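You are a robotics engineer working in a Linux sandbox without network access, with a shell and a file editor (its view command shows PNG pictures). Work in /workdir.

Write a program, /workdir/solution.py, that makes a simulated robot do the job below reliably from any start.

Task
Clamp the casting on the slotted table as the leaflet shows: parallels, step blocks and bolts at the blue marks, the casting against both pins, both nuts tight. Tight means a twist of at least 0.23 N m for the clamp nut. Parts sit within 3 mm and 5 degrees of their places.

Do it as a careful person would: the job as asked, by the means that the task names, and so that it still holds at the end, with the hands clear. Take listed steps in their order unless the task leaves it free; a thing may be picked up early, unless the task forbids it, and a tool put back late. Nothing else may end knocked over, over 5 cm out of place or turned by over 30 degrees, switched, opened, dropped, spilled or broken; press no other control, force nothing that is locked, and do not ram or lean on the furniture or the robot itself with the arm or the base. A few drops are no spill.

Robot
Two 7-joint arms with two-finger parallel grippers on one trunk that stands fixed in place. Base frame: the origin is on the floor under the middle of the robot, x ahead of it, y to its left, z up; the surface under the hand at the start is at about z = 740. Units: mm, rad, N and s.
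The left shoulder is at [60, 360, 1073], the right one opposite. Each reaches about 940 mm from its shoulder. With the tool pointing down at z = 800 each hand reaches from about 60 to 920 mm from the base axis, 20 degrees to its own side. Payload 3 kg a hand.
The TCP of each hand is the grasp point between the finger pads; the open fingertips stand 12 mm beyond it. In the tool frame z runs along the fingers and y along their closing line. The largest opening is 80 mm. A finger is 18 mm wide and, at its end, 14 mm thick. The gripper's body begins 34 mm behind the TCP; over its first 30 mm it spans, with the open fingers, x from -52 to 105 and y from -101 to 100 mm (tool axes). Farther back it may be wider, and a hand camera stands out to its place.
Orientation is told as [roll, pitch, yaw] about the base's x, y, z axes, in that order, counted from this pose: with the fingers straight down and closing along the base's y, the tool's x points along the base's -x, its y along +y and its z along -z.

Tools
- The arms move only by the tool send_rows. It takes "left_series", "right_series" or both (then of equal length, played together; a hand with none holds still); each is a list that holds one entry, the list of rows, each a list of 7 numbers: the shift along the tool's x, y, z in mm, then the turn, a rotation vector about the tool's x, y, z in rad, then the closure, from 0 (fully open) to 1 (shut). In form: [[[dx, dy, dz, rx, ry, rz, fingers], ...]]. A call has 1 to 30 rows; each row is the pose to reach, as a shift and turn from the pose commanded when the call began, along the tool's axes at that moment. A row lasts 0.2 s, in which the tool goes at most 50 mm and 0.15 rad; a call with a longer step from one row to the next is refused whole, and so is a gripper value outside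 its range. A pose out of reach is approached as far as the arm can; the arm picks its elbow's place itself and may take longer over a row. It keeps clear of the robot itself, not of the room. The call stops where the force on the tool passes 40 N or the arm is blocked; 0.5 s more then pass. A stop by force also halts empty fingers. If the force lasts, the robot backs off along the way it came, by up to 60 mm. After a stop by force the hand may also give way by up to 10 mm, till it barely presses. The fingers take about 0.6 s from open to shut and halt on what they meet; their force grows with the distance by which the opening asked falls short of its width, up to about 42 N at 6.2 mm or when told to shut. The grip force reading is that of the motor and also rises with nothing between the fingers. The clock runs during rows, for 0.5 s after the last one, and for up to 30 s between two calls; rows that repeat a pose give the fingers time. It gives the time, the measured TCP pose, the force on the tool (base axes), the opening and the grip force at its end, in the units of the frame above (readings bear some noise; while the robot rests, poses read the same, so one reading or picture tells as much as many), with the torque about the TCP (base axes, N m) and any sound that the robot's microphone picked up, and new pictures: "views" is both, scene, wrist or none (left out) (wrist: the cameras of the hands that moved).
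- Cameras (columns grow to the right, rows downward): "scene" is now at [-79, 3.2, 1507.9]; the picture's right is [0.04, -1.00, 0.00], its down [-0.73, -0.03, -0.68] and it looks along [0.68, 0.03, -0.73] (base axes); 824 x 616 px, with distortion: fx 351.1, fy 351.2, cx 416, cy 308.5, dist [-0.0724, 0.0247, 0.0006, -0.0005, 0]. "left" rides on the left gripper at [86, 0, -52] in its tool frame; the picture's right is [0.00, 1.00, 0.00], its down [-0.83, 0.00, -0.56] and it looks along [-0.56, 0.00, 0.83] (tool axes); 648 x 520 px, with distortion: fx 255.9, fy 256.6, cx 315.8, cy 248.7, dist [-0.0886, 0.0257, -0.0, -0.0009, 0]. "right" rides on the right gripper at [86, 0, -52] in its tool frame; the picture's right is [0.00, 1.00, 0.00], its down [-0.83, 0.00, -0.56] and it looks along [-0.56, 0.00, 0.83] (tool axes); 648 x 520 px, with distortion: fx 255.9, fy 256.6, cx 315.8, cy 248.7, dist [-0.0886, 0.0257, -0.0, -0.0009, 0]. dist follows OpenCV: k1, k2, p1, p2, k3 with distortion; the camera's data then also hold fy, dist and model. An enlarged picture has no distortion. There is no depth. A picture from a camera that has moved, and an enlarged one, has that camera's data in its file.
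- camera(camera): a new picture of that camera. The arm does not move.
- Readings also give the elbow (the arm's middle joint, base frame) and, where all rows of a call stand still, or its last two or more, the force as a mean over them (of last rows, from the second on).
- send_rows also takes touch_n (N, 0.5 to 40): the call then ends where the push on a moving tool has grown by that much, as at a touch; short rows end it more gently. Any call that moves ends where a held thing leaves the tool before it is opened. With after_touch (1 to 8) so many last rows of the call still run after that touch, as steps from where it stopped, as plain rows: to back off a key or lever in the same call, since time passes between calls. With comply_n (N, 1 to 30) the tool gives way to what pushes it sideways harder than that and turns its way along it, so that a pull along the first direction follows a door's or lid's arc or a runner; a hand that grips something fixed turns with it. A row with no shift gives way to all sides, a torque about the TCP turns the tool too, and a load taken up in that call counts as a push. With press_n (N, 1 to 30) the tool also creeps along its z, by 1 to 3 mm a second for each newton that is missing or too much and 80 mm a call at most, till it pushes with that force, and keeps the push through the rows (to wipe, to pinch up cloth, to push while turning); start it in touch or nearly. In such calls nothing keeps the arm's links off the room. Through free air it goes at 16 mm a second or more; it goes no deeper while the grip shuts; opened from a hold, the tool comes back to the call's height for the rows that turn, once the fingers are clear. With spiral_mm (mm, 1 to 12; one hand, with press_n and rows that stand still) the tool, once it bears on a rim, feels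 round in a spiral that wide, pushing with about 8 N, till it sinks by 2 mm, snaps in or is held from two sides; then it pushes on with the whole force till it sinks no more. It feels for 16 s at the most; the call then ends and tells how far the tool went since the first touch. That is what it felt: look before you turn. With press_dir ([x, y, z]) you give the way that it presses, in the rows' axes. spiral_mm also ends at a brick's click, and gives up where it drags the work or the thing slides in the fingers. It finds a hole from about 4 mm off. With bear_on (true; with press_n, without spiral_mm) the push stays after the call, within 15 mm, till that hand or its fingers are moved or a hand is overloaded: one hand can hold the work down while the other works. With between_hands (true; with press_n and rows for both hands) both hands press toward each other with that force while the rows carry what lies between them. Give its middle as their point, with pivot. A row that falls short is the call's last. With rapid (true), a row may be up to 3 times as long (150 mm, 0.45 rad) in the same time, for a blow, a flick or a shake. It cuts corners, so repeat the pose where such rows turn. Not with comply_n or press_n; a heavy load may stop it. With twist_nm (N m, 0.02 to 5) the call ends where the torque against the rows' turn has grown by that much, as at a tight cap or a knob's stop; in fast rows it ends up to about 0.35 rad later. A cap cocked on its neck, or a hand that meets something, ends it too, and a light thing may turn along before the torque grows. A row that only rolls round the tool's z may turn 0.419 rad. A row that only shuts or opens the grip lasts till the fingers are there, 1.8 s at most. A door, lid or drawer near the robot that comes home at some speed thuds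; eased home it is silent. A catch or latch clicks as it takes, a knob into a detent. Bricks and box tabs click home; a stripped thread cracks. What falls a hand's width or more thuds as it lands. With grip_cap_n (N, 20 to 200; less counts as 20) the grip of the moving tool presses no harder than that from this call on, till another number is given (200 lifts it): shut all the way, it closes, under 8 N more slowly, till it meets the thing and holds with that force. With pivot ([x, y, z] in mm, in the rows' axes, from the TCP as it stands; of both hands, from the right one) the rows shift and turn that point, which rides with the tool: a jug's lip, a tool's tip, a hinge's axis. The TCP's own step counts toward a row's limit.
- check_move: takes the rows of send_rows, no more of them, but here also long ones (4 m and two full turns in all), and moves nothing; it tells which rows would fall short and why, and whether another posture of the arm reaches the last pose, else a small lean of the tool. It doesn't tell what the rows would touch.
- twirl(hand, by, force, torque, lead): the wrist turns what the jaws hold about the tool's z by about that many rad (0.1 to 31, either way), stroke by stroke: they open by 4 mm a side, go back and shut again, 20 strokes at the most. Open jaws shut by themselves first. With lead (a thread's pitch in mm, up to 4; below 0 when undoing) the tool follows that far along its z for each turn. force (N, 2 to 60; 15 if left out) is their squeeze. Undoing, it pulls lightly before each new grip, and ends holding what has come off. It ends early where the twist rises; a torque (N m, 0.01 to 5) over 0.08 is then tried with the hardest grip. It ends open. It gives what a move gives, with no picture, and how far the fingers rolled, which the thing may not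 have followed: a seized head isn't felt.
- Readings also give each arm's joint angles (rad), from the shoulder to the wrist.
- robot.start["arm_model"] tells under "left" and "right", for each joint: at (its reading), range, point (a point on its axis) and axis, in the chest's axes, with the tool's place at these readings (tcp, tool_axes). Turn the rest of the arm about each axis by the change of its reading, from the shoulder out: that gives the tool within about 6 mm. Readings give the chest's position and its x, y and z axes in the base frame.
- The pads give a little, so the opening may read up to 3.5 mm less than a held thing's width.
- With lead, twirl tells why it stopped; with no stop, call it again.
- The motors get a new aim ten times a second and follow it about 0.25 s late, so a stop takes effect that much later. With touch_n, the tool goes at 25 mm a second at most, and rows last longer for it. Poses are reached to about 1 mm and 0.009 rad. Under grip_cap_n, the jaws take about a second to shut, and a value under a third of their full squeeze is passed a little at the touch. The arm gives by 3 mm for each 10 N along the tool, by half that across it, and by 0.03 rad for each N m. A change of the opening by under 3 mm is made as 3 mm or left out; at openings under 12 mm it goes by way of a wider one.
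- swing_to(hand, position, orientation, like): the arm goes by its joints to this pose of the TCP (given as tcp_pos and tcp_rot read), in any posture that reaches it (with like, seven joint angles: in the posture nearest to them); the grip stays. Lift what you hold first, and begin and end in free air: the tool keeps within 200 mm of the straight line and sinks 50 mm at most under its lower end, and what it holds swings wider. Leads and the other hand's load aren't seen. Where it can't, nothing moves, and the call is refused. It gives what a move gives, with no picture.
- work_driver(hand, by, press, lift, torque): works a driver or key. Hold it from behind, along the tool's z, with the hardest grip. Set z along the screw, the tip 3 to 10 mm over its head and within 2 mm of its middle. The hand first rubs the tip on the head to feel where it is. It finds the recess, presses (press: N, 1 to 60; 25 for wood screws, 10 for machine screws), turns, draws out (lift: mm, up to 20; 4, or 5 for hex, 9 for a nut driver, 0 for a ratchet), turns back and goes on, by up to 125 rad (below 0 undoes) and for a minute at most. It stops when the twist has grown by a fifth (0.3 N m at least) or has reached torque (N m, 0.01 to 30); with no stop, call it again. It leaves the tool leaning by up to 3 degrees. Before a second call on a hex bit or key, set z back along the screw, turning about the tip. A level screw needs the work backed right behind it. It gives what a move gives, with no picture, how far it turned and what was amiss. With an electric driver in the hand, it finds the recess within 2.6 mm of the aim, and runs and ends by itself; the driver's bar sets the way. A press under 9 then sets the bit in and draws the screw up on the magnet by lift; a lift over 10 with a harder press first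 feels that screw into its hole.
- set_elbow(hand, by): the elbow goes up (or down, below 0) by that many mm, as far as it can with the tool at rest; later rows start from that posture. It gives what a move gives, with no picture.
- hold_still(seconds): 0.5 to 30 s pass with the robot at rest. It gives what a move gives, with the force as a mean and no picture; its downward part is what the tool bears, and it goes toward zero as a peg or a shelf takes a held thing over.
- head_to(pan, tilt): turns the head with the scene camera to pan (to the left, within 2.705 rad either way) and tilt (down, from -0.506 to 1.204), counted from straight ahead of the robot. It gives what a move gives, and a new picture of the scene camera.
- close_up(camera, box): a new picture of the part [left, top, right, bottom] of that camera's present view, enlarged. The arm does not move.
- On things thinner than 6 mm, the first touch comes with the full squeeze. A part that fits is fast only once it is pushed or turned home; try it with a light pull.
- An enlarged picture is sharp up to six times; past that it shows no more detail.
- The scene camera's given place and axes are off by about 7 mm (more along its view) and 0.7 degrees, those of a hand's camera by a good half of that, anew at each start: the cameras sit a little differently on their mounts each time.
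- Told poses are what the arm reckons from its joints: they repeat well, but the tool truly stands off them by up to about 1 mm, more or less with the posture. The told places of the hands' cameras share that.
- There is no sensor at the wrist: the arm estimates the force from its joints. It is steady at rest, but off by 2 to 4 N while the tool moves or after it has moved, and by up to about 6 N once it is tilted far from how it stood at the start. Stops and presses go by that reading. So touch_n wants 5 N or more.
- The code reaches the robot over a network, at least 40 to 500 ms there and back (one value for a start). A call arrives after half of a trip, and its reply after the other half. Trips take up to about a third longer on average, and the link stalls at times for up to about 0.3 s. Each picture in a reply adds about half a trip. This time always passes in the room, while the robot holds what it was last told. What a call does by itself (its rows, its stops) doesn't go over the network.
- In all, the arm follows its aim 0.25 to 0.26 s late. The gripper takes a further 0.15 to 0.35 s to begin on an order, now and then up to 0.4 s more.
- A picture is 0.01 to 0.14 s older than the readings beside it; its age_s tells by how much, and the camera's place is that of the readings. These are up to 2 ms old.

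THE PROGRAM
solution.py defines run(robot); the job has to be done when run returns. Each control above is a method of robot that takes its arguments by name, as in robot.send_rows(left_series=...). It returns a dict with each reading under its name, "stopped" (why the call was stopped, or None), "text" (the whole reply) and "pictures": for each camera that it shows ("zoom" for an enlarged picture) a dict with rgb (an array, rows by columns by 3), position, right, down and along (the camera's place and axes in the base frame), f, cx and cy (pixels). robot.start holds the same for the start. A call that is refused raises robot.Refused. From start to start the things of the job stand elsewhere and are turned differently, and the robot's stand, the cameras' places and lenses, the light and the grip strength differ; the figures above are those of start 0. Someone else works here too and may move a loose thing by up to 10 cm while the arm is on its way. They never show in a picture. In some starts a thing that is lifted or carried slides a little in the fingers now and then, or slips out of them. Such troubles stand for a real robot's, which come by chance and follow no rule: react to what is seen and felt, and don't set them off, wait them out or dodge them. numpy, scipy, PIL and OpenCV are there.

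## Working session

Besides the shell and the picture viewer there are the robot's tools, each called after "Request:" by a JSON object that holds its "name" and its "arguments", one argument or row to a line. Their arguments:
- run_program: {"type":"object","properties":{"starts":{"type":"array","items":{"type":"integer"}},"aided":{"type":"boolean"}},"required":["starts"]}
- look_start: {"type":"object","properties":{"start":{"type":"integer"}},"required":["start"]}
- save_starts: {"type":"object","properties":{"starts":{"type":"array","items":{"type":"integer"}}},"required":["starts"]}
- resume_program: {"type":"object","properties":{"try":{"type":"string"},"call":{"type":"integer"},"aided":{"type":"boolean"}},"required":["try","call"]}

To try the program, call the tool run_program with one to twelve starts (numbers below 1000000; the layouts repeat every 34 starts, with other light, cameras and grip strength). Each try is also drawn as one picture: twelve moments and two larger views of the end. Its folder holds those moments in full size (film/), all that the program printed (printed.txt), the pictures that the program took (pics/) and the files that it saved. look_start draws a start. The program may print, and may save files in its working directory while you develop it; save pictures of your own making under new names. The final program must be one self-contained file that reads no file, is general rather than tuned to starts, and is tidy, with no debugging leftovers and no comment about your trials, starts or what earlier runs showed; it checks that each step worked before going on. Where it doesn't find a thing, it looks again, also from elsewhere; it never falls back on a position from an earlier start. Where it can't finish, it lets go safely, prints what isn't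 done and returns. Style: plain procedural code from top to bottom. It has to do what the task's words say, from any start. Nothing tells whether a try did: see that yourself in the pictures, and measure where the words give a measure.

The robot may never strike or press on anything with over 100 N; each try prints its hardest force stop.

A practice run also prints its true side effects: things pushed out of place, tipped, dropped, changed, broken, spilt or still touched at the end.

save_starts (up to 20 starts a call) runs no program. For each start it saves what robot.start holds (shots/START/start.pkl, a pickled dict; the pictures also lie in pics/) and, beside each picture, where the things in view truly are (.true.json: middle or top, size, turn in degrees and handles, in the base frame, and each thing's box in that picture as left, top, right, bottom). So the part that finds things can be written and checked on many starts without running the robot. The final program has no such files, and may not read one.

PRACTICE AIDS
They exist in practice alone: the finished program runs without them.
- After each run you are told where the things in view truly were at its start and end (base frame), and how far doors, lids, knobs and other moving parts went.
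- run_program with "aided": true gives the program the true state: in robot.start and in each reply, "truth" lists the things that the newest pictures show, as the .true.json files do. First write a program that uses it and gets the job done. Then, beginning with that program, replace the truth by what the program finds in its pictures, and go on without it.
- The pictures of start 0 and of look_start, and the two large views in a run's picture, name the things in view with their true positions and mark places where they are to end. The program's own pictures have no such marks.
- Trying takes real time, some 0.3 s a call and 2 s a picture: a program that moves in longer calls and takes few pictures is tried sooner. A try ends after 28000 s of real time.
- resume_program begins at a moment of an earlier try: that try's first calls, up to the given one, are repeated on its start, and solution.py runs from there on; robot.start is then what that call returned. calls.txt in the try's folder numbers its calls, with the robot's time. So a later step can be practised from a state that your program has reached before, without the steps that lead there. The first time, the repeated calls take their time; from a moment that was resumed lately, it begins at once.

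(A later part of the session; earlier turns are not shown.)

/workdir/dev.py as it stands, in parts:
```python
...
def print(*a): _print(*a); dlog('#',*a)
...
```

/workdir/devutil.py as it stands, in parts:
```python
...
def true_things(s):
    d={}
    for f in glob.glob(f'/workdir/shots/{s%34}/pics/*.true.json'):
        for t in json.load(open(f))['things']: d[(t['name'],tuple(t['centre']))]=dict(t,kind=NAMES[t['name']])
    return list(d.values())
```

```bash
cd /workdir/runs; for s in 5; do echo "== $s"; sed 's/^\[\([0-9]*\) [0-9]*s\]/\1/' 015_start$s/dev.txt | cut -c1-170 | grep -v measure_table | grep -v TWIRL | grep -v "'bolt'"; done
```

```text
== 5
28 leaflet (array([262.8, 193.1, -32. ]), np.float64(1.0), np.float64(-9.511947258064364))
34 stock v11 8.7s parallel0.91 pin0.86 washer0.84 block0.80 parallel0.79 strap0.79 bolt0.68 nut0.63 
42 stock v13 4.3s washer0.87 strap0.82 block0.79 bolt0.75 nut0.63 casting0.63 
42 ==== STEP back parallel
50 stock v15 0.3s parallel0.91 parallel0.86 | parallel err [-0.5 -0.8  0.6] tilt 0.6/0 dyaw 0.3
51 plan parallel 1.7s right cost 4.1 w 10 open 22 at [-0.  0. 15.] lean 1/0
54   pick_up v17 parallel 0.94 err [-0.1 -1.4  0.8] tilt 0.1/0 dyaw 0.3
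61   hold v18 0.2s 0.83 moved [-0.5 -1.2  0.2] [-0.1  0.4 -0.4] err [1.5 0.1 0.9] tilt 0.2/0 dyaw 0.6
66   lower 0.5
69 # back parallel: 0.6 mm and 0.3 degrees from its place (0.90)
71 ==== STEP front parallel
77 stock v20 0.4s parallel0.81 block0.87 | parallel err [-0.4 -0.7  1. ] tilt 0.1/0 dyaw 0.2
78 plan parallel 1.6s right cost 7.5 w 76 open 80 at [ 0.  0. 15.] lean 0/0
81   pick_up v22 parallel 0.94 err [ 0.3 -0.7  0.5] tilt 0.3/0 dyaw 0.1
88   hold v23 0.3s 0.92 moved [-0.4 -0.   0.1] [-0.2 -0.7  0. ] err [ 0.6 -0.3  0.8] tilt 0.6/1 dyaw -0.2
93   lower -0.1
96 # front parallel: 0.8 mm and 0.7 degrees from its place (0.94)
98 ==== STEP right pin
104 stock v25 0.3s pin0.85 washer0.84 strap0.73 bolt0.72 | pin err [-0.6 -0.2  0.2] tilt 0.2/0 dyaw -38.1
105 plan pin 0.8s right cost 5.2 w 14 open 26 at [ 0.   0.  44.9] lean 0/0
108   pick_up v27 pin 0.88 err [-0.6 -0.4  0.2] tilt 0.3/0 dyaw -38.0
115   hold v28 0.2s 0.75 moved [-0.5 -0.6 -0.4] [-0.1 -0.  -0. ] err [ 0.7 -1.   0.1] tilt 0.5/1 dyaw -38.9
121   lower 0.0
124 # right pin: 0.4 mm and 0.1 degrees from its place (0.79)
126 ==== STEP left pin
132 stock v30 0.4s  | pin err [239.6 -88.8 -34.9] tilt 92.1/0 dyaw -4.2
140 stock v32 0.3s washer0.87 strap0.81 block0.79 bolt0.73 nut0.62 casting0.72 pin0.81 
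146 stock v34 0.3s pin0.89 | pin err [ 0.6 -0.2  0.3] tilt 0.2/0 dyaw -37.1
147 plan pin 1.3s left cost 4.0 w 14 open 26 at [ 0.   0.  32.9] lean 0/0
150   pick_up v36 pin 0.89 err [ 0.5 -0.7  0.2] tilt 0.2/0 dyaw -37.2
157   hold v37 0.2s 0.83 moved [-0.3 -0.5 -0. ] [-0.  -0.2 -0. ] err [-0.2 -1.5  0.8] tilt 0.3/0 dyaw -37.4
163   lower -0.0
166 # left pin: 0.5 mm and 0.0 degrees from its place (0.84)
168 ==== STEP casting
174 stock v39 0.3s casting0.88 | casting err [ 1.2  0.  -0.3] tilt 11.5/12 dyaw 0.6
175 plan casting 2.0s left cost 5.2 w 52 open 64 at [-0.3  0.  16.2] lean 7/5
178   pick_up v41 casting 0.87 err [ 0.5 -0.1 -0.4] tilt 12.1/12 dyaw 0.7
185   hold v42 0.4s 0.85 moved [ 0.3 -0.6  0. ] [ 0.  -0.2 -0.1] err [-0.9 -1.2 -0.5] tilt 0.2/0 dyaw 0.5
190   lower 0.4
195 # casting: 0.8 mm and 0.3 degrees from its place (0.82)
197 ==== STEP left bolt
203 stock v44 0.4s washer0.74 strap0.80 bolt0.77 nut0.62 | bolt err [ 0.6 -0.2 -1.1] tilt 0.3/0 dyaw 1.5
204 plan bolt 2.0s left cost 4.7 w 10 open 22 at [ 0.   0.  75.4] lean 0/0
207   pick_up v46 bolt 0.83 err [ 0.6 -0.5 -0.9] tilt 0.5/0 dyaw 1.3
214   hold v47 0.3s 0.86 moved [ 0.  -0.7 -0.2] [-0.2  0.   0.1] err [ 0.4 -1.5  0.5] tilt 0.2/1 dyaw 1.4
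219   lower 0.6
230 # left bolt: 0.8 mm and 0.2 degrees from its place (0.82)
232 ==== STEP right bolt
238 stock v49 0.5s washer0.74 strap0.76 bolt0.76 | bolt err [ 0.2 -0.3 -0.2] tilt 0.4/0 dyaw -1.9
239 plan bolt 2.0s right cost 4.6 w 10 open 22 at [ 0.   0.  75.4] lean 0/0
242   pick_up v51 bolt 0.76 err [ 0.4 -0.3 -0.1] tilt 0.4/0 dyaw -1.5
249   hold v52 0.3s 0.71 moved [-0.1 -0.7  0.2] [-0.1  0.  -0.1] err [ 0.3 -1.1  0.5] tilt 0.2/0 dyaw -0.7
254   lower 0.9
265 # right bolt: 1.1 mm and 0.2 degrees from its place (0.84)
267 ==== STEP right step block
273 stock v54 0.5s block0.91 | block err [-0.2 -1.1 -0.2] tilt 0.2/0 dyaw 0.2
274 plan block 2.5s right cost 8.0 w 24 open 36 at [-1.4  0.  35.1] lean 10/10
277   pick_up v56 block 0.95 err [ 0.4 -1.4 -0.3] tilt 0.6/0 dyaw 0.0
284   hold v57 0.3s 0.90 moved [-0.4 -0.8 -0.1] [-0.   1.3 -0. ] err [ 0.8 -1.5  0.4] tilt 1.0/1 dyaw -0.0
289   lower 0.0
292 # right step block: 0.4 mm and 0.3 degrees from its place (0.92)
294 ==== STEP left step block
300 stock v59 0.6s block0.67 | block err [ 0.8 -0.  -1.5] tilt 17.4/17 dyaw 3.1
301 plan block 2.5s left cost 14.6 w 24 open 36 at [21.1  0.  31.8] lean 15/25
304   pick_up v61 block 0.74 err [ 0.2  0.4 -1.7] tilt 19.0/17 dyaw 3.0
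311   hold v62 0.3s 0.93 moved [-1.5 -0.4 -0.9] [-0.1  4.  -0.2] err [-0.  -1.2 -0.8] tilt 3.7/3 dyaw 0.4
315   lower -0.2
318 # left step block: 0.1 mm and 0.1 degrees from its place (0.91)
320 ==== STEP left strap
326 stock v64 0.6s strap0.86 | strap err [ 1.  -0.6  0.6] tilt 0.4/0 dyaw 0.5
327 plan strap 2.0s left cost 7.3 w 26 open 38 at [-5.6  0.   9.3] lean 10/10
330   pick_up v66 strap 0.90 err [ 1.4 -0.8  0.7] tilt 0.2/0 dyaw 0.2
338   hold v67 0.4s 0.85 moved [-0.5 -0.8  0.5] [-0.  -0.7 -0.3] err [-0.2 -0.1  0.1] tilt 0.7/0 dyaw 0.3
338   over_bolt v67 bolt 0.85 err [-0.6  0.8 -0.7] tilt 0.4/0 dyaw 3.8
343   lower 0.1
346 # left strap: 0.5 mm and 0.3 degrees from its place (0.86)
348 ==== STEP right strap
354 stock v69 0.7s washer0.74 strap0.73 | strap err [ 0.8 -1.2 -0.1] tilt 0.6/0 dyaw 0.7
355 plan strap 1.5s right cost 4.5 w 26 open 38 at [-5.1  0.   9.4] lean 1/0
358   pick_up v71 strap 0.87 err [ 1.1 -0.7  0.3] tilt 0.4/0 dyaw 0.8
365   hold v72 0.4s 0.88 moved [-0.5 -1.2  0.1] [-0.   0.7 -0.2] err [ 0.9 -0.2 -0.1] tilt 0.7/0 dyaw 0.7
365   over_bolt v72 bolt 0.73 err [ 1.1  0.2 -0.8] tilt 0.5/0 dyaw -0.3
371   lower 0.2
374 # right strap: 0.5 mm and 0.2 degrees from its place (0.85)
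376 ==== STEP right washer
382 stock v74 0.4s washer0.69 nut0.63 | washer err [ 0.1 -0.9  0.8] tilt 2.4/0 dyaw -3.6
383 plan washer 0.9s right cost 8.7 w 25 open 37 at [ 0.   0.  12.5] lean 2/0
386   pick_up v76 washer 0.81 err [ 0.2 -1.3  1. ] tilt 1.7/0 dyaw -3.6
393   hold v77 0.2s 0.79 moved [ 0.  -1.1  0.3] [-0.   0.4 -0. ] err [ 0.4 -0.7  0.2] tilt 0.3/1 dyaw -3.7
393   over_bolt v77 bolt 0.73 err [ 1.3 -0.6 -0.6] tilt 0.5/0 dyaw -0.3
399   lower 0.6
402 # right washer: 1.6 mm and 0.1 degrees from its place (0.76)
404 ==== STEP left washer
410 stock v79 0.5s washer0.80 | washer err [0.5 0.2 0.7] tilt 2.8/0 dyaw -1.0
411 plan washer 0.8s left cost 8.5 w 25 open 37 at [ 0.   0.  12.5] lean 3/0
414   pick_up v81 washer 0.78 err [ 0.5 -0.5  0.8] tilt 2.1/0 dyaw -1.0
421   hold v82 0.3s 0.84 moved [ 0.3  0.2 -0.1] [ 0.   2.1 -0. ] err [-0.8 -0.7  1.1] tilt 2.2/3 dyaw -0.3
421   over_bolt v82 bolt 0.80 err [-0.2 -0.7 -0.3] tilt 0.3/0 dyaw 3.7
425   lower 0.7
428 # left washer: 1.5 mm and 0.1 degrees from its place (0.80)
430 ==== STEP left nut
436 stock v84 0.5s nut0.85 | nut err [ 0.4 -0.6 -0.1] tilt 1.5/0 dyaw 9.8
437 plan nut 0.8s left cost 4.5 w 28 open 40 at [ 0.   0.  15.3] lean 1/0
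440   pick_up v86 nut 0.86 err [ 0.4 -1.   0.1] tilt 1.8/0 dyaw 9.8
447   hold v87 0.3s 0.81 moved [ 0.9 -0.3 -0.2] [0.1 1.1 0. ] err [ 0.8 -1.   0.7] tilt 1.1/2 dyaw 9.6
447   over_bolt v87 bolt 0.73 err [-0.4 -0.6 -0.1] tilt 0.2/0 dyaw 3.7
450   lower 7.2
450 # nut height 7.176719416549645 8.043248479005001
455 STOP twirl the twist at the wrist rose to the torque asked for
459 STOP send_rows stopped in row 4 (left hand): the torque grew by the amount asked; the commanded pose is now the measured one
463 # left nut: 0.5 mm and 0.1 degrees from its place (0.86)
466 ==== STEP right nut
472 stock v89 0.5s nut0.77 | nut err [-0.1 -0.9  0.8] tilt 88.3/90 dyaw 0.8
472 plan nut 0.1s None
472 plan nut 0.3s None
472 plan nut 0.3s None
472 plan nut 0.3s None
473 plan nut 1.1s right cost 4.7 w 28 open 40 at [0.2 7.5 9.3] lean 2/0
476   pick_up v91 nut 0.82 err [ 0.1 -1.   0.6] tilt 88.2/90 dyaw 0.8
483   hold v92 0.3s 0.76 moved [-2.2 -0.8  2.3] [ 0.   0.2 -0. ] err [ 1.6  0.3 -1. ] tilt 90.0/91 dyaw 5.5
488   lower -1.8
496 stock v93 0.6s nut0.82 | nut err [ 0.5 -1.1 -0.2] tilt 88.3/90 dyaw 0.6
496 plan nut 0.1s None
496 plan nut 0.6s None
496 plan nut 0.6s None
496 plan nut 0.6s None
497 plan nut 1.4s right cost 4.3 w 28 open 40 at [1.2 7.4 9.3] lean 2/0
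500   pick_up v95 nut 0.84 err [ 0.8 -1.2 -0. ] tilt 88.6/90 dyaw 0.3
507   hold v96 0.4s 0.80 moved [-0.2 -0.7  0.1] [ 0.  -0.2  0. ] err [ 0.8 -0.2  0.4] tilt 89.7/91 dyaw 4.1
510   lower -0.2
518 stock v97 0.5s nut0.85 | nut err [ 0.6 -0.  -0.3] tilt 89.2/90 dyaw 0.6
518 plan nut 0.1s None
518 plan nut 0.4s None
518 plan nut 0.4s None
518 plan nut 0.3s None
519 plan nut 1.3s right cost 4.3 w 28 open 40 at [0.6 7.5 9.3] lean 1/0
522   pick_up v99 nut 0.83 err [ 0.7 -0.1 -0.2] tilt 89.2/90 dyaw 0.6
529   hold v100 0.3s 0.83 moved [-0.1 -0.6  0.2] [-0.  -0.3  0.1] err [ 0.3 -0.5 -0.1] tilt 89.7/91 dyaw 3.2
534   lower -0.3
542 stock v101 0.5s nut0.87 | nut err [ 1.1 -0.5 -0.8] tilt 89.3/90 dyaw 0.3
542 plan nut 0.1s None
542 plan nut 0.5s None
542 plan nut 0.5s None
542 plan nut 0.4s None
543 plan nut 1.4s right cost 4.3 w 28 open 40 at [1.1 7.4 9.3] lean 1/0
546   pick_up v103 nut 0.82 err [ 1.3 -0.8 -0.4] tilt 89.3/90 dyaw 0.2
553   hold v104 0.3s 0.77 moved [-0.4 -0.8 -0.4] [-0.  -0.5  0. ] err [ 0.9 -0.6  0.3] tilt 89.5/91 dyaw 3.1
557   lower -0.3
565 stock v105 0.5s nut0.79 | nut err [ 0.2 -1.1  0.5] tilt 87.8/90 dyaw 0.1
565 plan nut 0.1s None
565 plan nut 0.5s None
565 plan nut 0.5s None
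565 plan nut 0.5s None
566 plan nut 1.4s right cost 4.3 w 28 open 40 at [0.4 7.5 9.3] lean 2/0
569   pick_up v107 nut 0.82 err [ 0.7 -1.2  0.4] tilt 88.1/90 dyaw 0.2
576   hold v108 0.3s 0.81 moved [-1.  -0.6  1. ] [ 0.  -0.8  0. ] err [ 1.2 -0.5  0.1] tilt 89.2/92 dyaw 6.8
580   lower -0.1
588 stock v109 0.5s nut0.86 | nut err [ 0.5 -0.6 -0.3] tilt 89.3/90 dyaw -0.1
588 plan nut 0.1s None
588 plan nut 0.4s None
588 plan nut 0.4s None
588 plan nut 0.4s None
589 plan nut 1.3s right cost 4.3 w 28 open 40 at [0.  7.5 9.3] lean 1/0
592   pick_up v111 nut 0.84 err [ 0.9 -0.9 -0.2] tilt 89.1/90 dyaw -0.0
599   hold v112 0.3s 0.80 moved [-0.4 -0.7 -0.2] [ 0.  -0.3  0.1] err [ 0.5 -0.5 -0.1] tilt 90.0/92 dyaw 6.2
604   lower -0.0
612 stock v113 0.5s nut0.84 | nut err [ 0.4 -1.  -0. ] tilt 89.1/90 dyaw 0.0
612 plan nut 0.1s None
612 plan nut 0.3s None
612 plan nut 0.3s None
612 plan nut 0.3s None
613 plan nut 1.2s right cost 4.2 w 28 open 40 at [0.  7.5 9.3] lean 1/0
616   pick_up v115 nut 0.84 err [ 0.7 -1.3  0.1] tilt 88.9/90 dyaw 0.3
623   hold v116 0.3s 0.83 moved [-0.1 -0.7  0.2] [ 0.  -0.1  0.1] err [ 1.  -0.7  0.3] tilt 90.0/91 dyaw 3.7
627   lower -0.2
635 stock v117 0.5s nut0.84 | nut err [ 0.1 -0.1 -0.3] tilt 88.3/90 dyaw 0.2
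635 plan nut 0.1s None
635 plan nut 0.5s None
635 plan nut 0.5s None
635 plan nut 0.5s None
636 plan nut 1.5s right cost 4.3 w 28 open 40 at [0.5 7.5 9.3] lean 2/0
639   pick_up v119 nut 0.83 err [ 0.3 -0.3 -0.1] tilt 88.7/90 dyaw 0.4
646   hold v120 0.4s 0.79 moved [ 0.  -0.8  0.4] [-0.  -0.1  0. ] err [ 1.  -0.9  0. ] tilt 90.0/91 dyaw 5.2
649   lower -0.4
651 # Not done: the right nut could not be put in its place
653 END 1252.4
```

View /workdir/runs/015_start5/film.png

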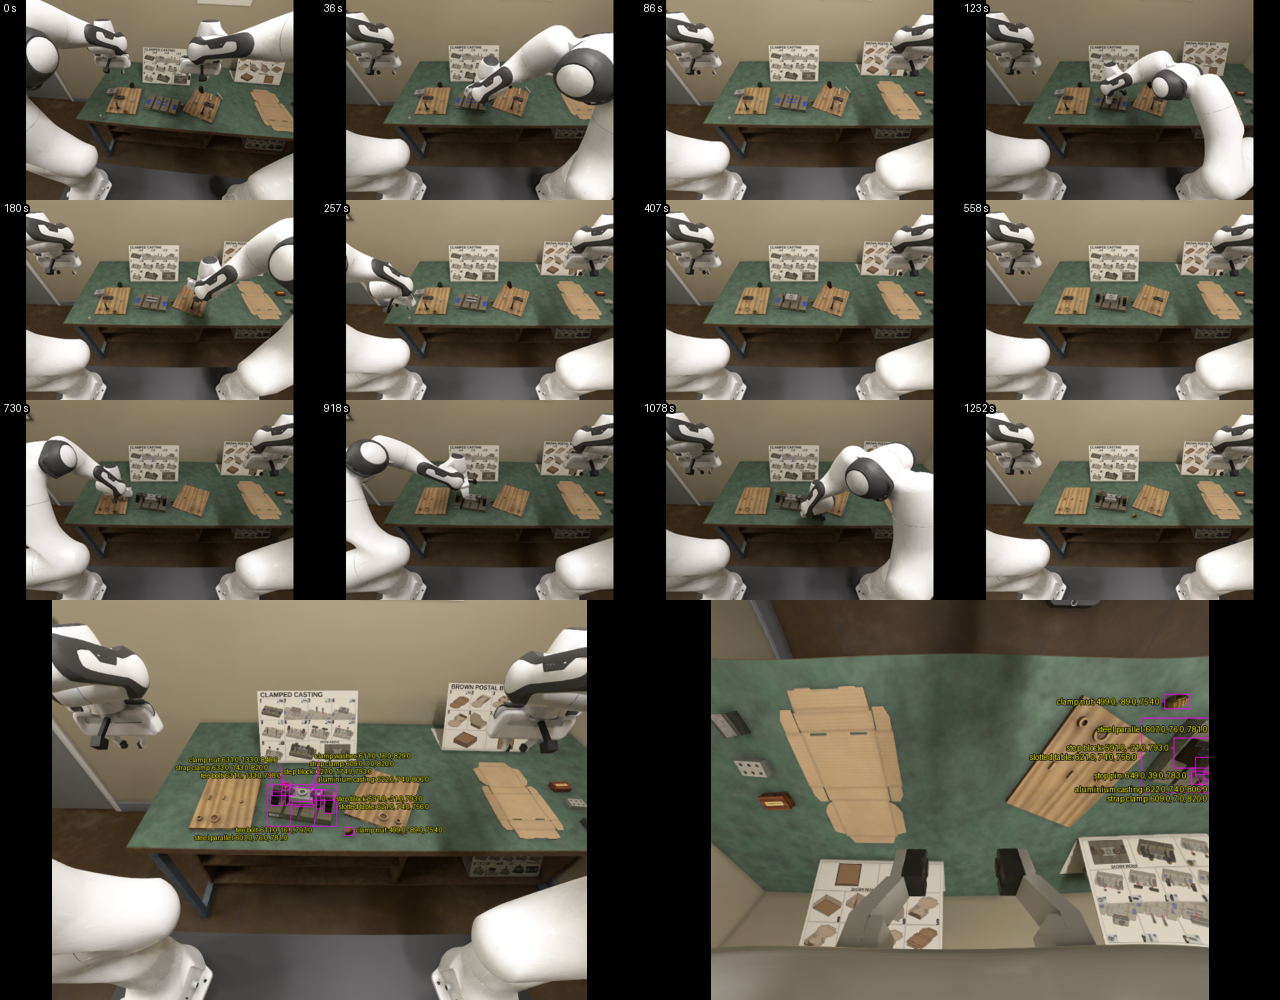

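```bash
cd /workdir/runs; sed 's/^\[\([0-9]*\) [0-9]*s\]/\1/' 015_start0/dev.txt | cut -c1-170 | grep -v measure_table | grep -v TWIRL | grep -v "'bolt'" | grep -E "#|STOP|NOTE|nut|None" | head -70; echo; sed 's/^\[\([0-9]*\) [0-9]*s\]/\1/' 015_start14/dev.txt | cut -c1-170 | grep -v measure_table | head -48
```

```text
34 stock v11 5.2s washer0.86 pin0.82 block0.82 parallel0.78 parallel0.78 strap0.77 nut0.70 bolt0.70 
69 # back parallel: 0.7 mm and 0.2 degrees from its place (0.89)
96 # front parallel: 0.1 mm and 0.2 degrees from its place (0.93)
124 # right pin: 0.6 mm and 0.0 degrees from its place (0.84)
152 # left pin: 0.6 mm and 0.0 degrees from its place (0.81)
179 # casting: 1.1 mm and 0.4 degrees from its place (0.77)
187 stock v40 0.7s washer0.85 strap0.78 bolt0.75 nut0.43 | bolt err [ 0.1  0.4 -0.8] tilt 0.4/0 dyaw 1.0
213 # left bolt: 0.4 mm and 0.1 degrees from its place (0.74)
248 # right bolt: 0.7 mm and 0.2 degrees from its place (0.85)
275 # right step block: 0.3 mm and 0.5 degrees from its place (0.91)
302 # left step block: 0.4 mm and 0.4 degrees from its place (0.90)
329 # left strap: 0.8 mm and 0.5 degrees from its place (0.86)
357 # right strap: 0.3 mm and 0.5 degrees from its place (0.82)
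365 stock v70 0.3s washer0.78 nut0.70 | washer err [-0.6 -0.2  0.7] tilt 1.9/0 dyaw -1.1
385 # right washer: 0.9 mm and 0.1 degrees from its place (0.80)
413 # left washer: 2.9 mm and 0.1 degrees from its place (0.75)
413 # left washer: the left washer does not sit in its place
437 # SPIRAL 
441 # left washer: 0.4 mm and 0.0 degrees from its place (0.72)
443 ==== STEP left nut
449 stock v85 0.7s nut0.83 | nut err [-0.2 -0.  -0.2] tilt 54.1/54 dyaw -43.6
449 plan nut 0.2s None
450 plan nut 1.0s right cost 10.8 w 28 open 40 at [-0.3  1.9 18.6] lean 24/30
453   pick_up v87 nut 0.87 err [-0.3  0.3 -0.2] tilt 53.9/54 dyaw -43.6
473 stock v89 0.5s nut0.88 | nut err [-0.   0.1  0.3] tilt 1.8/0 dyaw -35.3
476 plan nut 3.4s left cost 5.3 w 28 open 40 at [ 0.   0.  15.3] lean 2/0
479   pick_up v91 nut 0.83 err [ 0.5 -0.1  0.4] tilt 1.5/0 dyaw -35.3
491 # nut height 7.053251317425975 8.000351558269472
496 STOP twirl the twist at the wrist rose to the torque asked for
500 STOP send_rows stopped in row 3 (left hand): the torque grew by the amount asked; the commanded pose is now the measured one
504 # left nut: 4.0 mm and 0.1 degrees from its place (0.80)
504 # left nut: the left nut does not sit in its place
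511 stock v94 0.3s nut0.82 | nut err [ 0.1 -0.5 -0.1] tilt 2.2/0 dyaw 9.7
512 plan nut 0.9s left cost 4.5 w 28 open 40 at [ 0.   0.  15.3] lean 2/0
515   pick_up v96 nut 0.83 err [ 0.2 -0.6 -0.1] tilt 2.1/0 dyaw 9.8
520 STOP send_rows stopped in row 3 (left hand): the force on the tool passed its limit at 44 N (the readings are from after the stop); the commanded pose is now the meas
520 # left nut: the nut did not come free
521 STOP send_rows stopped in row 4 (left hand): the held thing left the tool; the commanded pose is now the measured one
521 # the nut slipped out
527 stock v97 0.5s nut0.82 | nut err [0.4 0.4 0. ] tilt 90.4/90 dyaw -0.2
527 plan nut 0.0s None
528 NOTE left hand would fall short row 6, 7, 8 (row 6: joint 5, 6 at its end (1 is at the shoulder); short by 84.0 mm and 0.454 rad; another posture of the arm reaches t
529 NOTE left hand would fall short row 6, 7, 8 (row 6: joint 5, 6 at its end (1 is at the shoulder); short by 54.0 mm and 0.314 rad; another posture of the arm reaches t
530 NOTE left hand would fall short row 6, 7, 8 (row 6: joint 5, 6, 7 at its end (1 is at the shoulder); short by 11.0 mm and 0.07 rad; another posture of the arm reaches
531 NOTE left hand would fall short row 7, 8 (row 7: joint 6, 7 at its end (1 is at the shoulder); short by 70.0 mm and 0.471 rad; another posture of the arm reaches the 
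532 NOTE left hand would fall short row 7, 8 (row 7: joint 6, 7 at its end (1 is at the shoulder); short by 22.0 mm and 0.14 rad; another posture of the arm reaches the l
533 plan nut 3.5s left cost 19.9 w 28 open 40 at [ 0.   3.9 19.4] lean 35/55
536   pick_up v99 nut 0.83 err [-0.3  0.4  0.2] tilt 89.7/90 dyaw -0.2
551 NOTE left hand would fall short row 5 (row 5: joint 7 at its end (1 is at the shoulder); short by 3.0 mm and 0.96 rad; another posture of the arm reaches the last pos
558 stock v101 0.4s nut0.87 | nut err [0.6 0.1 0.6] tilt 1.9/0 dyaw -36.3
559 plan nut 0.8s left cost 4.6 w 28 open 40 at [ 0.   0.  15.3] lean 2/0
562   pick_up v103 nut 0.85 err [0.6 0.1 0.4] tilt 2.2/0 dyaw -36.3
571 # left nut: the nut met something
585 stock v105 0.4s nut0.86 | nut err [0.5 0.3 0.1] tilt 1.8/0 dyaw -38.7
586 plan nut 0.9s right cost 5.9 w 28 open 40 at [ 0.   0.  15.3] lean 2/0
589   pick_up v107 nut 0.87 err [ 0.7 -0.1  0.1] tilt 2.3/0 dyaw -38.8
599 # left nut: the nut met something
613 stock v109 0.4s nut0.84 | nut err [ 0.1 -0.1  0.4] tilt 1.3/0 dyaw -40.9
614 plan nut 0.8s left cost 4.5 w 28 open 40 at [ 0.   0.  15.3] lean 1/0
617   pick_up v111 nut 0.85 err [0.1 0.1 0.2] tilt 1.5/0 dyaw -40.9
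626 # left nut: the nut met something
638 stock v113 0.4s nut0.84 | nut err [ 0.4 -0.4 -0. ] tilt 1.3/0 dyaw -40.7
639 plan nut 0.8s left cost 4.4 w 28 open 40 at [ 0.   0.  15.3] lean 1/0
642   pick_up v115 nut 0.85 err [ 0.2 -0.3  0.1] tilt 1.7/0 dyaw -40.7
651 # left nut: the nut met something
657 # Not done: the left nut could not be put in its place

28 leaflet (array([ 546. , 1029.6,  -32. ]), np.float64(-35.0), np.float64(-24.154576084947692))
34 stock v11 6.7s parallel0.89 pin0.88 washer0.85 strap0.83 block0.80 nut0.74 bolt0.73 parallel0.60 
42 stock v13 4.2s block0.80 washer0.88 casting0.85 strap0.84 pin0.83 block0.74 bolt0.68 nut0.62 
42 ==== STEP back parallel
50 stock v15 0.3s parallel0.80 strap0.78 parallel0.51 | parallel err [ 0.7 -0.3 -1.6] tilt 0.9/0 dyaw 0.1
51 plan parallel 1.4s right cost 6.2 w 10 open 22 at [-1.6  0.  17.9] lean 11/10
54   pick_up v17 parallel 0.87 err [ 0.7  0.6 -1.4] tilt 0.5/0 dyaw 0.1
61   hold v18 0.2s 0.83 moved [-0.5 -0.4 -2. ] [-0.  -0.3  0.1] err [-0.2  0.9  0.4] tilt 0.5/1 dyaw -0.3
66   lower 0.6
69 # back parallel: 0.5 mm and 0.1 degrees from its place (0.86)
71 ==== STEP front parallel
77 stock v20 0.3s parallel0.55 | parallel err [-0.2  0.6  0.2] tilt 87.6/90 dyaw 0.5
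77 plan parallel 0.2s None
77 plan parallel 0.2s None
77 plan parallel 0.2s None
77 plan parallel 0.2s None
78 plan parallel 0.8s right cost 11.8 w 76 open 80 at [ 0.  12.2 11.9] lean 17/15
81   pick_up v22 parallel 0.58 err [-0.1  0.3  0.4] tilt 88.7/90 dyaw 0.5
88   hold v23 0.3s 0.91 moved [ 0.6 -0.8  0.2] [0.1 1.3 0.2] err [-0.6 -0.   0.7] tilt 91.5/92 dyaw 0.6
93   lower 0.5
101 stock v24 0.3s parallel0.79 | parallel err [-0.3  0.3 -0.9] tilt 88.8/90 dyaw 0.0
104 plan parallel 2.7s left cost 29.6 w 76 open 80 at [ 0.  12.   1.2] lean 46/45
108   pick_up v26 parallel 0.91 err [-0.6 -0.7 -0.5] tilt 89.7/90 dyaw -0.1
116   hold v27 0.3s 0.88 moved [ 0.3 -0.   1. ] [-0.1  0.1  0.1] err [ 0.4 -1.4  0.6] tilt 179.9/179 dyaw -0.1
121   lower 0.3
124 # front parallel: 1.6 mm and 0.4 degrees from its place (0.87)
126 ==== STEP right pin
132 stock v29 0.3s pin0.84 strap0.78 | pin err [-0.1  0.5 -0. ] tilt 0.1/0 dyaw 21.7
133 plan pin 1.3s right cost 5.4 w 14 open 26 at [-1.4  0.2 46.4] lean 5/5
136   pick_up v31 pin 0.87 err [0.5 0.5 0.1] tilt 0.4/0 dyaw 21.7
143   hold v32 0.2s 0.76 moved [0.8 0.1 0.8] [-0.4 -0.2  0. ] err [ 0.7  0.4 -0.1] tilt 0.6/1 dyaw 21.7
147   lower -0.0
150 # right pin: 0.3 mm and 0.1 degrees from its place (0.81)
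152 ==== STEP left pin
158 stock v34 0.3s pin0.84 bolt0.68 | pin err [-0.  -0.1 -0.4] tilt 0.3/0 dyaw 34.2
159 plan pin 1.0s left cost 6.9 w 14 open 26 at [-1.9  0.8 35.6] lean 20/20
162   pick_up v36 pin 0.87 err [ 0.2 -0.2 -0.2] tilt 0.4/0 dyaw 34.3
169   hold v37 0.2s 0.87 moved [0.3 0.4 0.2] [-0.1 -0.   0. ] err [ 0.2 -0.5 -0. ] tilt 0.5/0 dyaw 33.8
175   lower -0.3
178 # left pin: 0.5 mm and 0.0 degrees from its place (0.80)
180 ==== STEP casting
186 stock v39 0.3s casting0.79 | casting err [-0.4  0.3 -0.2] tilt 9.7/10 dyaw 0.3
186 plan casting 0.0s None
186 plan casting 0.0s None
186 plan casting 0.0s None
186 plan casting 0.0s None
186 plan casting 0.0s None
186 plan casting 0.0s None
```

```bash
cd /workdir; cat devutil.py off.py; python3 - <<'E'
from devutil import *
import numpy as np
for s in range(17):
    T=true_things(s)
    T=T if isinstance(T,list) else list(T)
    out=[]
    for t in T:
        n=t['name']
        if 'table' in n or 'casting' in n: out.append(f"{n.split()[-1]} {np.round(t['centre'])} {t['yaw']} t{t['tilt']}")
    print(s,out,[ (t['name'].split()[-1],int(t['centre'][0]),t['tilt']) for t in T if t['tilt']>30 or t['centre'][0]>850])
E
```

```text
import json,glob
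NAMES={'aluminium casting':'casting','clamp nut':'nut','clamp washer':'washer','slotted table':'table','steel parallel':'parallel','step block':'block','stop pin':'pin','strap clamp':'strap','tee bolt':'bolt'}
def true_things(s):
    d={}
    for f in glob.glob(f'/workdir/shots/{s%34}/pics/*.true.json'):
        for t in json.load(open(f))['things']: d[(t['name'],tuple(t['centre']))]=dict(t,kind=NAMES[t['name']])
    return list(d.values())
import os; os.environ['OMP_NUM_THREADS']='1'
import glob,pickle,sys,time
exec(''.join(open(f).read() for f in sorted(glob.glob('/workdir/src/*.py'))))
np.set_printoptions(precision=2,suppress=True,linewidth=170)
NAMES={'aluminium casting':'casting','clamp nut':'nut','clamp washer':'washer','slotted table':'table','steel parallel':'parallel','step block':'block','stop pin':'pin','strap clamp':'strap','tee bolt':'bolt'}
def load(f):
    d=pickle.load(open(f,'rb')); s=dict(d['state']); parts=s.pop('parts'); vars(job).update(s); job.wood_colour=s.get('wood_colour',{}); job.parts=[]; job.held=None
    for p in parts:
        p=dict(p); h=p.pop('held'); job.parts.append(Record(**dict(p,step=next((t for t in STEPS if t.name==p['step']),None))))
        if h: job.held=job.parts[-1]
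    V=[]
    for e in d['views']:
        pic=dict(e['pic'],rgb=cv2.imdecode(e['pic']['rgb'],1)); v=make_view(pic,e['hand']); v.tool=e['tool']; v.opening=e['opening']; v.truth=e['truth']; v.rgb=pic['rgb']; V.append(v)
    return d,V
def truth_of(v,kind,c):
    o=[t for t in v.truth if NAMES.get(t['name'])==kind]
    return min(o,key=lambda t:norm(c-t['centre'])) if o else None
def draw(v,things,fg=False):
    im=v.rgb[...,::-1].copy()
    if fg: im=np.uint8(im*.6); im[...,0]=np.maximum(im[...,0],v.foreground*255); im[~v.known]//=3
    for s,p in things:
        for u in visible_edges(s,p,v)[1]: im[int(round(u[1])),int(round(u[0]))]=(0,0,255)
    return im[::-1,::-1]
def sheet(ims,cols,sc=1):
    ims=[cv2.resize(i,None,fx=sc,fy=sc,interpolation=cv2.INTER_AREA) for i in ims]
    while len(ims)%cols: ims.append(ims[0]*0)
    cv2.imwrite('/workdir/m.png',np.vstack([np.hstack(ims[i:i+cols]) for i in range(0,len(ims),cols)]))
0 ['table [654.  73. 756.] -76.0 t0', 'casting [788. 478. 764.] 18.0 t10'] [('nut', 497, 90), ('nut', 580, 54)]
1 ['table [584. 100. 756.] -80.0 t0', 'casting [658. 426. 768.] -71.0 t0'] []
2 ['table [618.   1. 756.] -101.0 t0', 'casting [724. 365. 767.] 27.0 t13'] []
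3 ['table [615.  52. 756.] -90.0 t0', 'casting [742. 281. 764.] 109.0 t12'] []
4 ['table [629.  57. 756.] -99.0 t0', 'casting [710. 353. 768.] -133.0 t0'] [('parallel', 732, 90)]
5 ['table [621.  74. 756.] -100.0 t0', 'casting [717. 494. 765.] -91.0 t12'] [('nut', 637, 90)]
6 ['table [709.  26. 756.] -102.0 t0', 'casting [873. 336. 756.] -52.0 t0'] [('casting', 873, 0), ('pin', 573, 90)]
7 ['table [636. -88. 756.] -71.0 t0', 'casting [685. 348. 764.] 124.0 t9'] []
8 ['table [759. -84. 756.] -106.0 t0', 'casting [901. 228. 767.] -144.0 t13'] [('casting', 901, 13), ('parallel', 879, 0), ('block', 901, 0)]
9 ['table [686. -87. 756.] -85.0 t0', 'casting [742. 275. 768.] -116.0 t0'] [('block', 743, 90)]
10 ['table [677. -10. 756.] -83.0 t0', 'casting [753. 334. 768.] 27.0 t0'] [('parallel', 866, 11)]
11 ['table [728.  99. 756.] -94.0 t0', 'casting [798. 528. 768.] 67.0 t0'] []
12 ['table [693. -13. 756.] -114.0 t0', 'casting [748. 415. 765.] 154.0 t12'] [('block', 777, 90)]
13 ['table [583.  20. 756.] -77.0 t0', 'casting [722. 368. 768.] 164.0 t0'] []
14 ['table [738. -19. 756.] -114.0 t0', 'casting [885. 382. 764.] 62.0 t10'] [('casting', 885, 10), ('parallel', 852, 90), ('block', 877, 0)]
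15 ['table [683.  16. 756.] -85.0 t0', 'casting [741. 365. 768.] -92.0 t0'] [('pin', 607, 90), ('nut', 519, 59)]
16 ['table [673.  40. 756.] -103.0 t0', 'casting [709. 397. 768.] 136.0 t0'] [('parallel', 808, 90)]
```

```bash
cd /workdir; sed 's/^\[\([0-9]*\) [0-9]*s\]/\1/' runs/015_start0/dev.txt | cut -c1-200 | awk '$1>=385 && $1<=491' | head -50; ls runs/015_start14/*leaflet*; cat show.py
```

```text
385   measure_table v74 table 0.90 err [ 0.3  0.  -0.2] tilt 0.0/0 dyaw -0.1
385 # right washer: 0.9 mm and 0.1 degrees from its place (0.80)
387 ==== STEP left washer
393 stock v75 0.4s washer0.78 | washer err [0.7 0.5 0.3] tilt 2.3/0 dyaw 39.2
394 plan washer 1.1s left cost 8.2 w 25 open 37 at [ 0.   0.  11.5] lean 2/0
397   pick_up v77 washer 0.76 err [0.8 0.2 0.5] tilt 1.8/0 dyaw 39.3
404   hold v78 0.4s 0.76 moved [ 0.  -0.3  0. ] [ 0.   1.1 -0. ] err [ 0.4 -0.9  0.7] tilt 0.9/2 dyaw 40.0
404   measure_table v78 table 0.86 err [ 1.  -0.  -0.2] tilt 0.1/0 dyaw -0.1
404   over_bolt v78 bolt 0.66 err [ 0.8 -0.7 -0.6] tilt 0.2/0 dyaw -0.1
410   lower 1.0
413   measure_table v79 table 0.88 err [ 0.8  0.2 -0.4] tilt 0.1/0 dyaw -0.1
413 # left washer: 2.9 mm and 0.1 degrees from its place (0.75)
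413 # left washer: the left washer does not sit in its place
420 stock v80 0.2s washer0.76 | washer err [ 0.2 -0.1  0.5] tilt 3.7/0 dyaw 36.8
421 plan washer 0.7s left cost 12.9 w 25 open 37 at [-0.1  1.  13.5] lean 1/5
424   pick_up v82 washer 0.70 err [ 0.3 -0.2  0.6] tilt 3.3/0 dyaw 36.8
431   hold v83 0.2s 0.77 moved [ 0.2 -0.2  0.6] [-0.   3.2 -0. ] err [ 0.1 -0.4  0.5] tilt 3.1/3 dyaw 37.9
431   measure_table v83 table 0.90 err [ 1.1  0.2 -0.4] tilt 0.0/0 dyaw -0.1
431   over_bolt v83 bolt 0.53 err [-0.6 -1.4 -0.8] tilt 0.1/2 dyaw -0.1
437 # SPIRAL 
438   lower -0.1
441   measure_table v84 table 0.89 err [ 1.   0.4 -0.3] tilt 0.1/0 dyaw -0.1
441 # left washer: 0.4 mm and 0.0 degrees from its place (0.72)
443 ==== STEP left nut
449 stock v85 0.7s nut0.83 | nut err [-0.2 -0.  -0.2] tilt 54.1/54 dyaw -43.6
449 plan nut 0.2s None
450 plan nut 1.0s right cost 10.8 w 28 open 40 at [-0.3  1.9 18.6] lean 24/30
453   pick_up v87 nut 0.87 err [-0.3  0.3 -0.2] tilt 53.9/54 dyaw -43.6
460   hold v88 0.3s 0.84 moved [-0.7 -0.1  0.9] [-0.1  0.9  0.1] err [0.4 0.6 0.2] tilt 1.0/0 dyaw -33.6
465   lower 0.4
473 stock v89 0.5s nut0.88 | nut err [-0.   0.1  0.3] tilt 1.8/0 dyaw -35.3
476 plan nut 3.4s left cost 5.3 w 28 open 40 at [ 0.   0.  15.3] lean 2/0
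479   pick_up v91 nut 0.83 err [ 0.5 -0.1  0.4] tilt 1.5/0 dyaw -35.3
486   hold v92 0.4s 0.74 moved [-0.  -0.5  0.4] [ 0.1 -0.2 -0. ] err [ 1.2 -0.1  0.2] tilt 0.5/2 dyaw -34.4
486   measure_table v92 table 0.89 err [ 0.8  0.2 -0.2] tilt 0.1/0 dyaw -0.1
486   over_bolt v92 bolt 0.70 err [ 0.6 -0.7 -0.6] tilt 0.1/0 dyaw -5.2
491   lower 7.1
491 # nut height 7.053251317425975 8.000351558269472
runs/015_start14/d010_leaflet.pkl
runs/015_start14/v010_leaflet.jpg
import sys,glob,cv2,numpy as np
run=sys.argv[1]; cols=int(sys.argv[2]); sc=float(sys.argv[3]); ims=[]
for n in sys.argv[4:]:
    f=sorted(glob.glob(f'/workdir/runs/{run}/v{int(n):03d}_*.jpg'))[0]; im=cv2.resize(cv2.imread(f),(int(648*sc),int(520*sc)),interpolation=cv2.INTER_AREA)
    cv2.putText(im,n,(4,16),0,.6,(255,255,255),2); ims.append(im)
while len(ims)%cols: ims.append(ims[0]*0)
cv2.imwrite('/workdir/m.png',np.vstack([np.hstack(ims[i:i+cols]) for i in range(0,len(ims),cols)]))
```

```bash
cd /workdir; python3 show.py 015_start0 3 0.7 78 79 83 84 92 93; cp m.png m2.png;  python3 show.py 015_start14 3 0.7 10 11 13
```

```text
(no output)
```

View /workdir/m2.png

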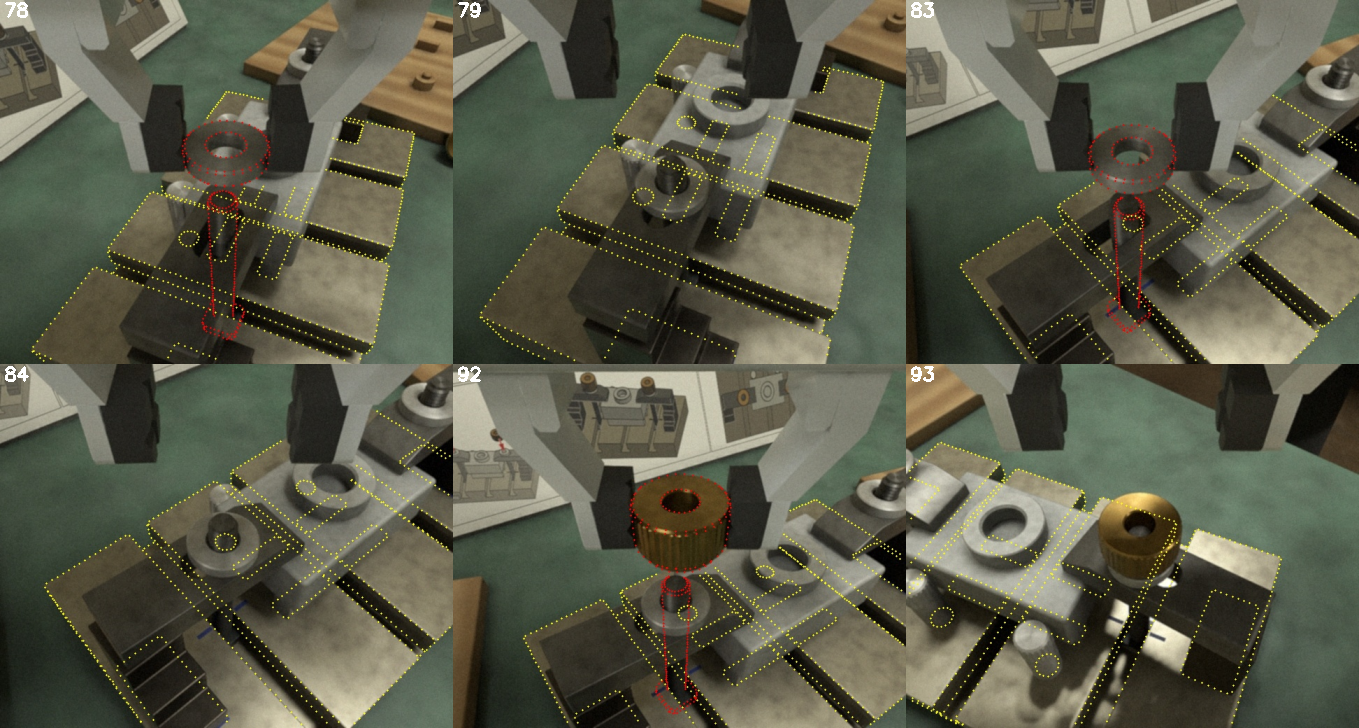

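View /workdir/m.png

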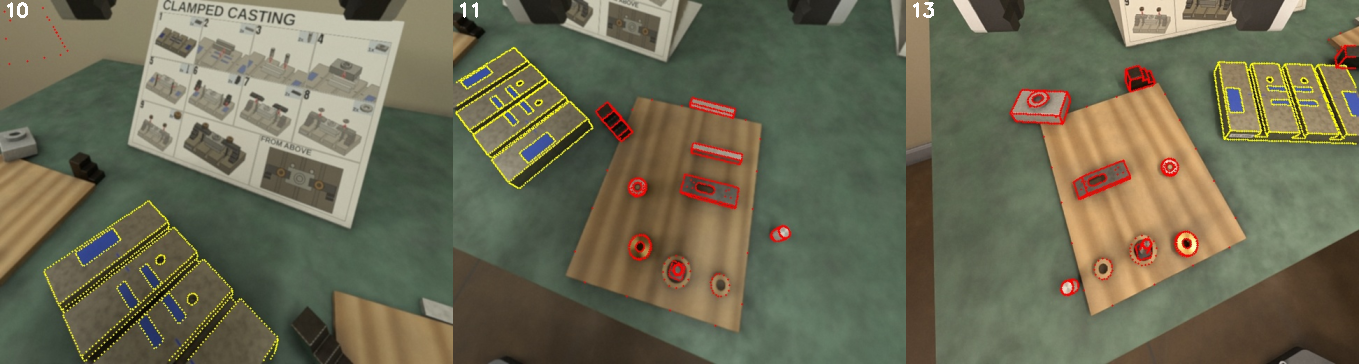

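```bash
cd /workdir; grep -h "leaflet (" runs/*/dev.txt | cut -c1-140; ls runs/*/d*_leaflet.pkl; python3 - <<'E'
import cv2,numpy as np,glob
ims=[]
for s in range(17):
    im=cv2.imread(glob.glob(f'/workdir/shots/{s}/pics/*scene.png')[0])[60:400,120:700]
    im=cv2.resize(im,None,fx=.55,fy=.55,interpolation=cv2.INTER_AREA); cv2.putText(im,str(s),(4,16),0,.6,(255,255,255),2); ims.append(im)
while len(ims)%4: ims.append(ims[0]*0)
cv2.imwrite('/workdir/m.png',np.vstack([np.hstack(ims[i:i+4]) for i in range(0,len(ims),4)]))
E
```

```text
[26 26s] leaflet (array([217.5, -14.8, -32. ]), np.float64(9.0), np.float64(14.048818199475734))
[28 28s] leaflet (array([217.5, -14.1, -31.7]), np.float64(8.0), np.float64(13.93955402876972))
[28 25s] leaflet (array([ 546. , 1029.6,  -32. ]), np.float64(-35.0), np.float64(-24.154576084947692))
[28 26s] leaflet (array([262.8, 193.1, -32. ]), np.float64(1.0), np.float64(-9.511947258064364))
runs/008_start0/d010_leaflet.pkl
runs/015_start0/d010_leaflet.pkl
runs/015_start14/d010_leaflet.pkl
runs/015_start5/d010_leaflet.pkl
```

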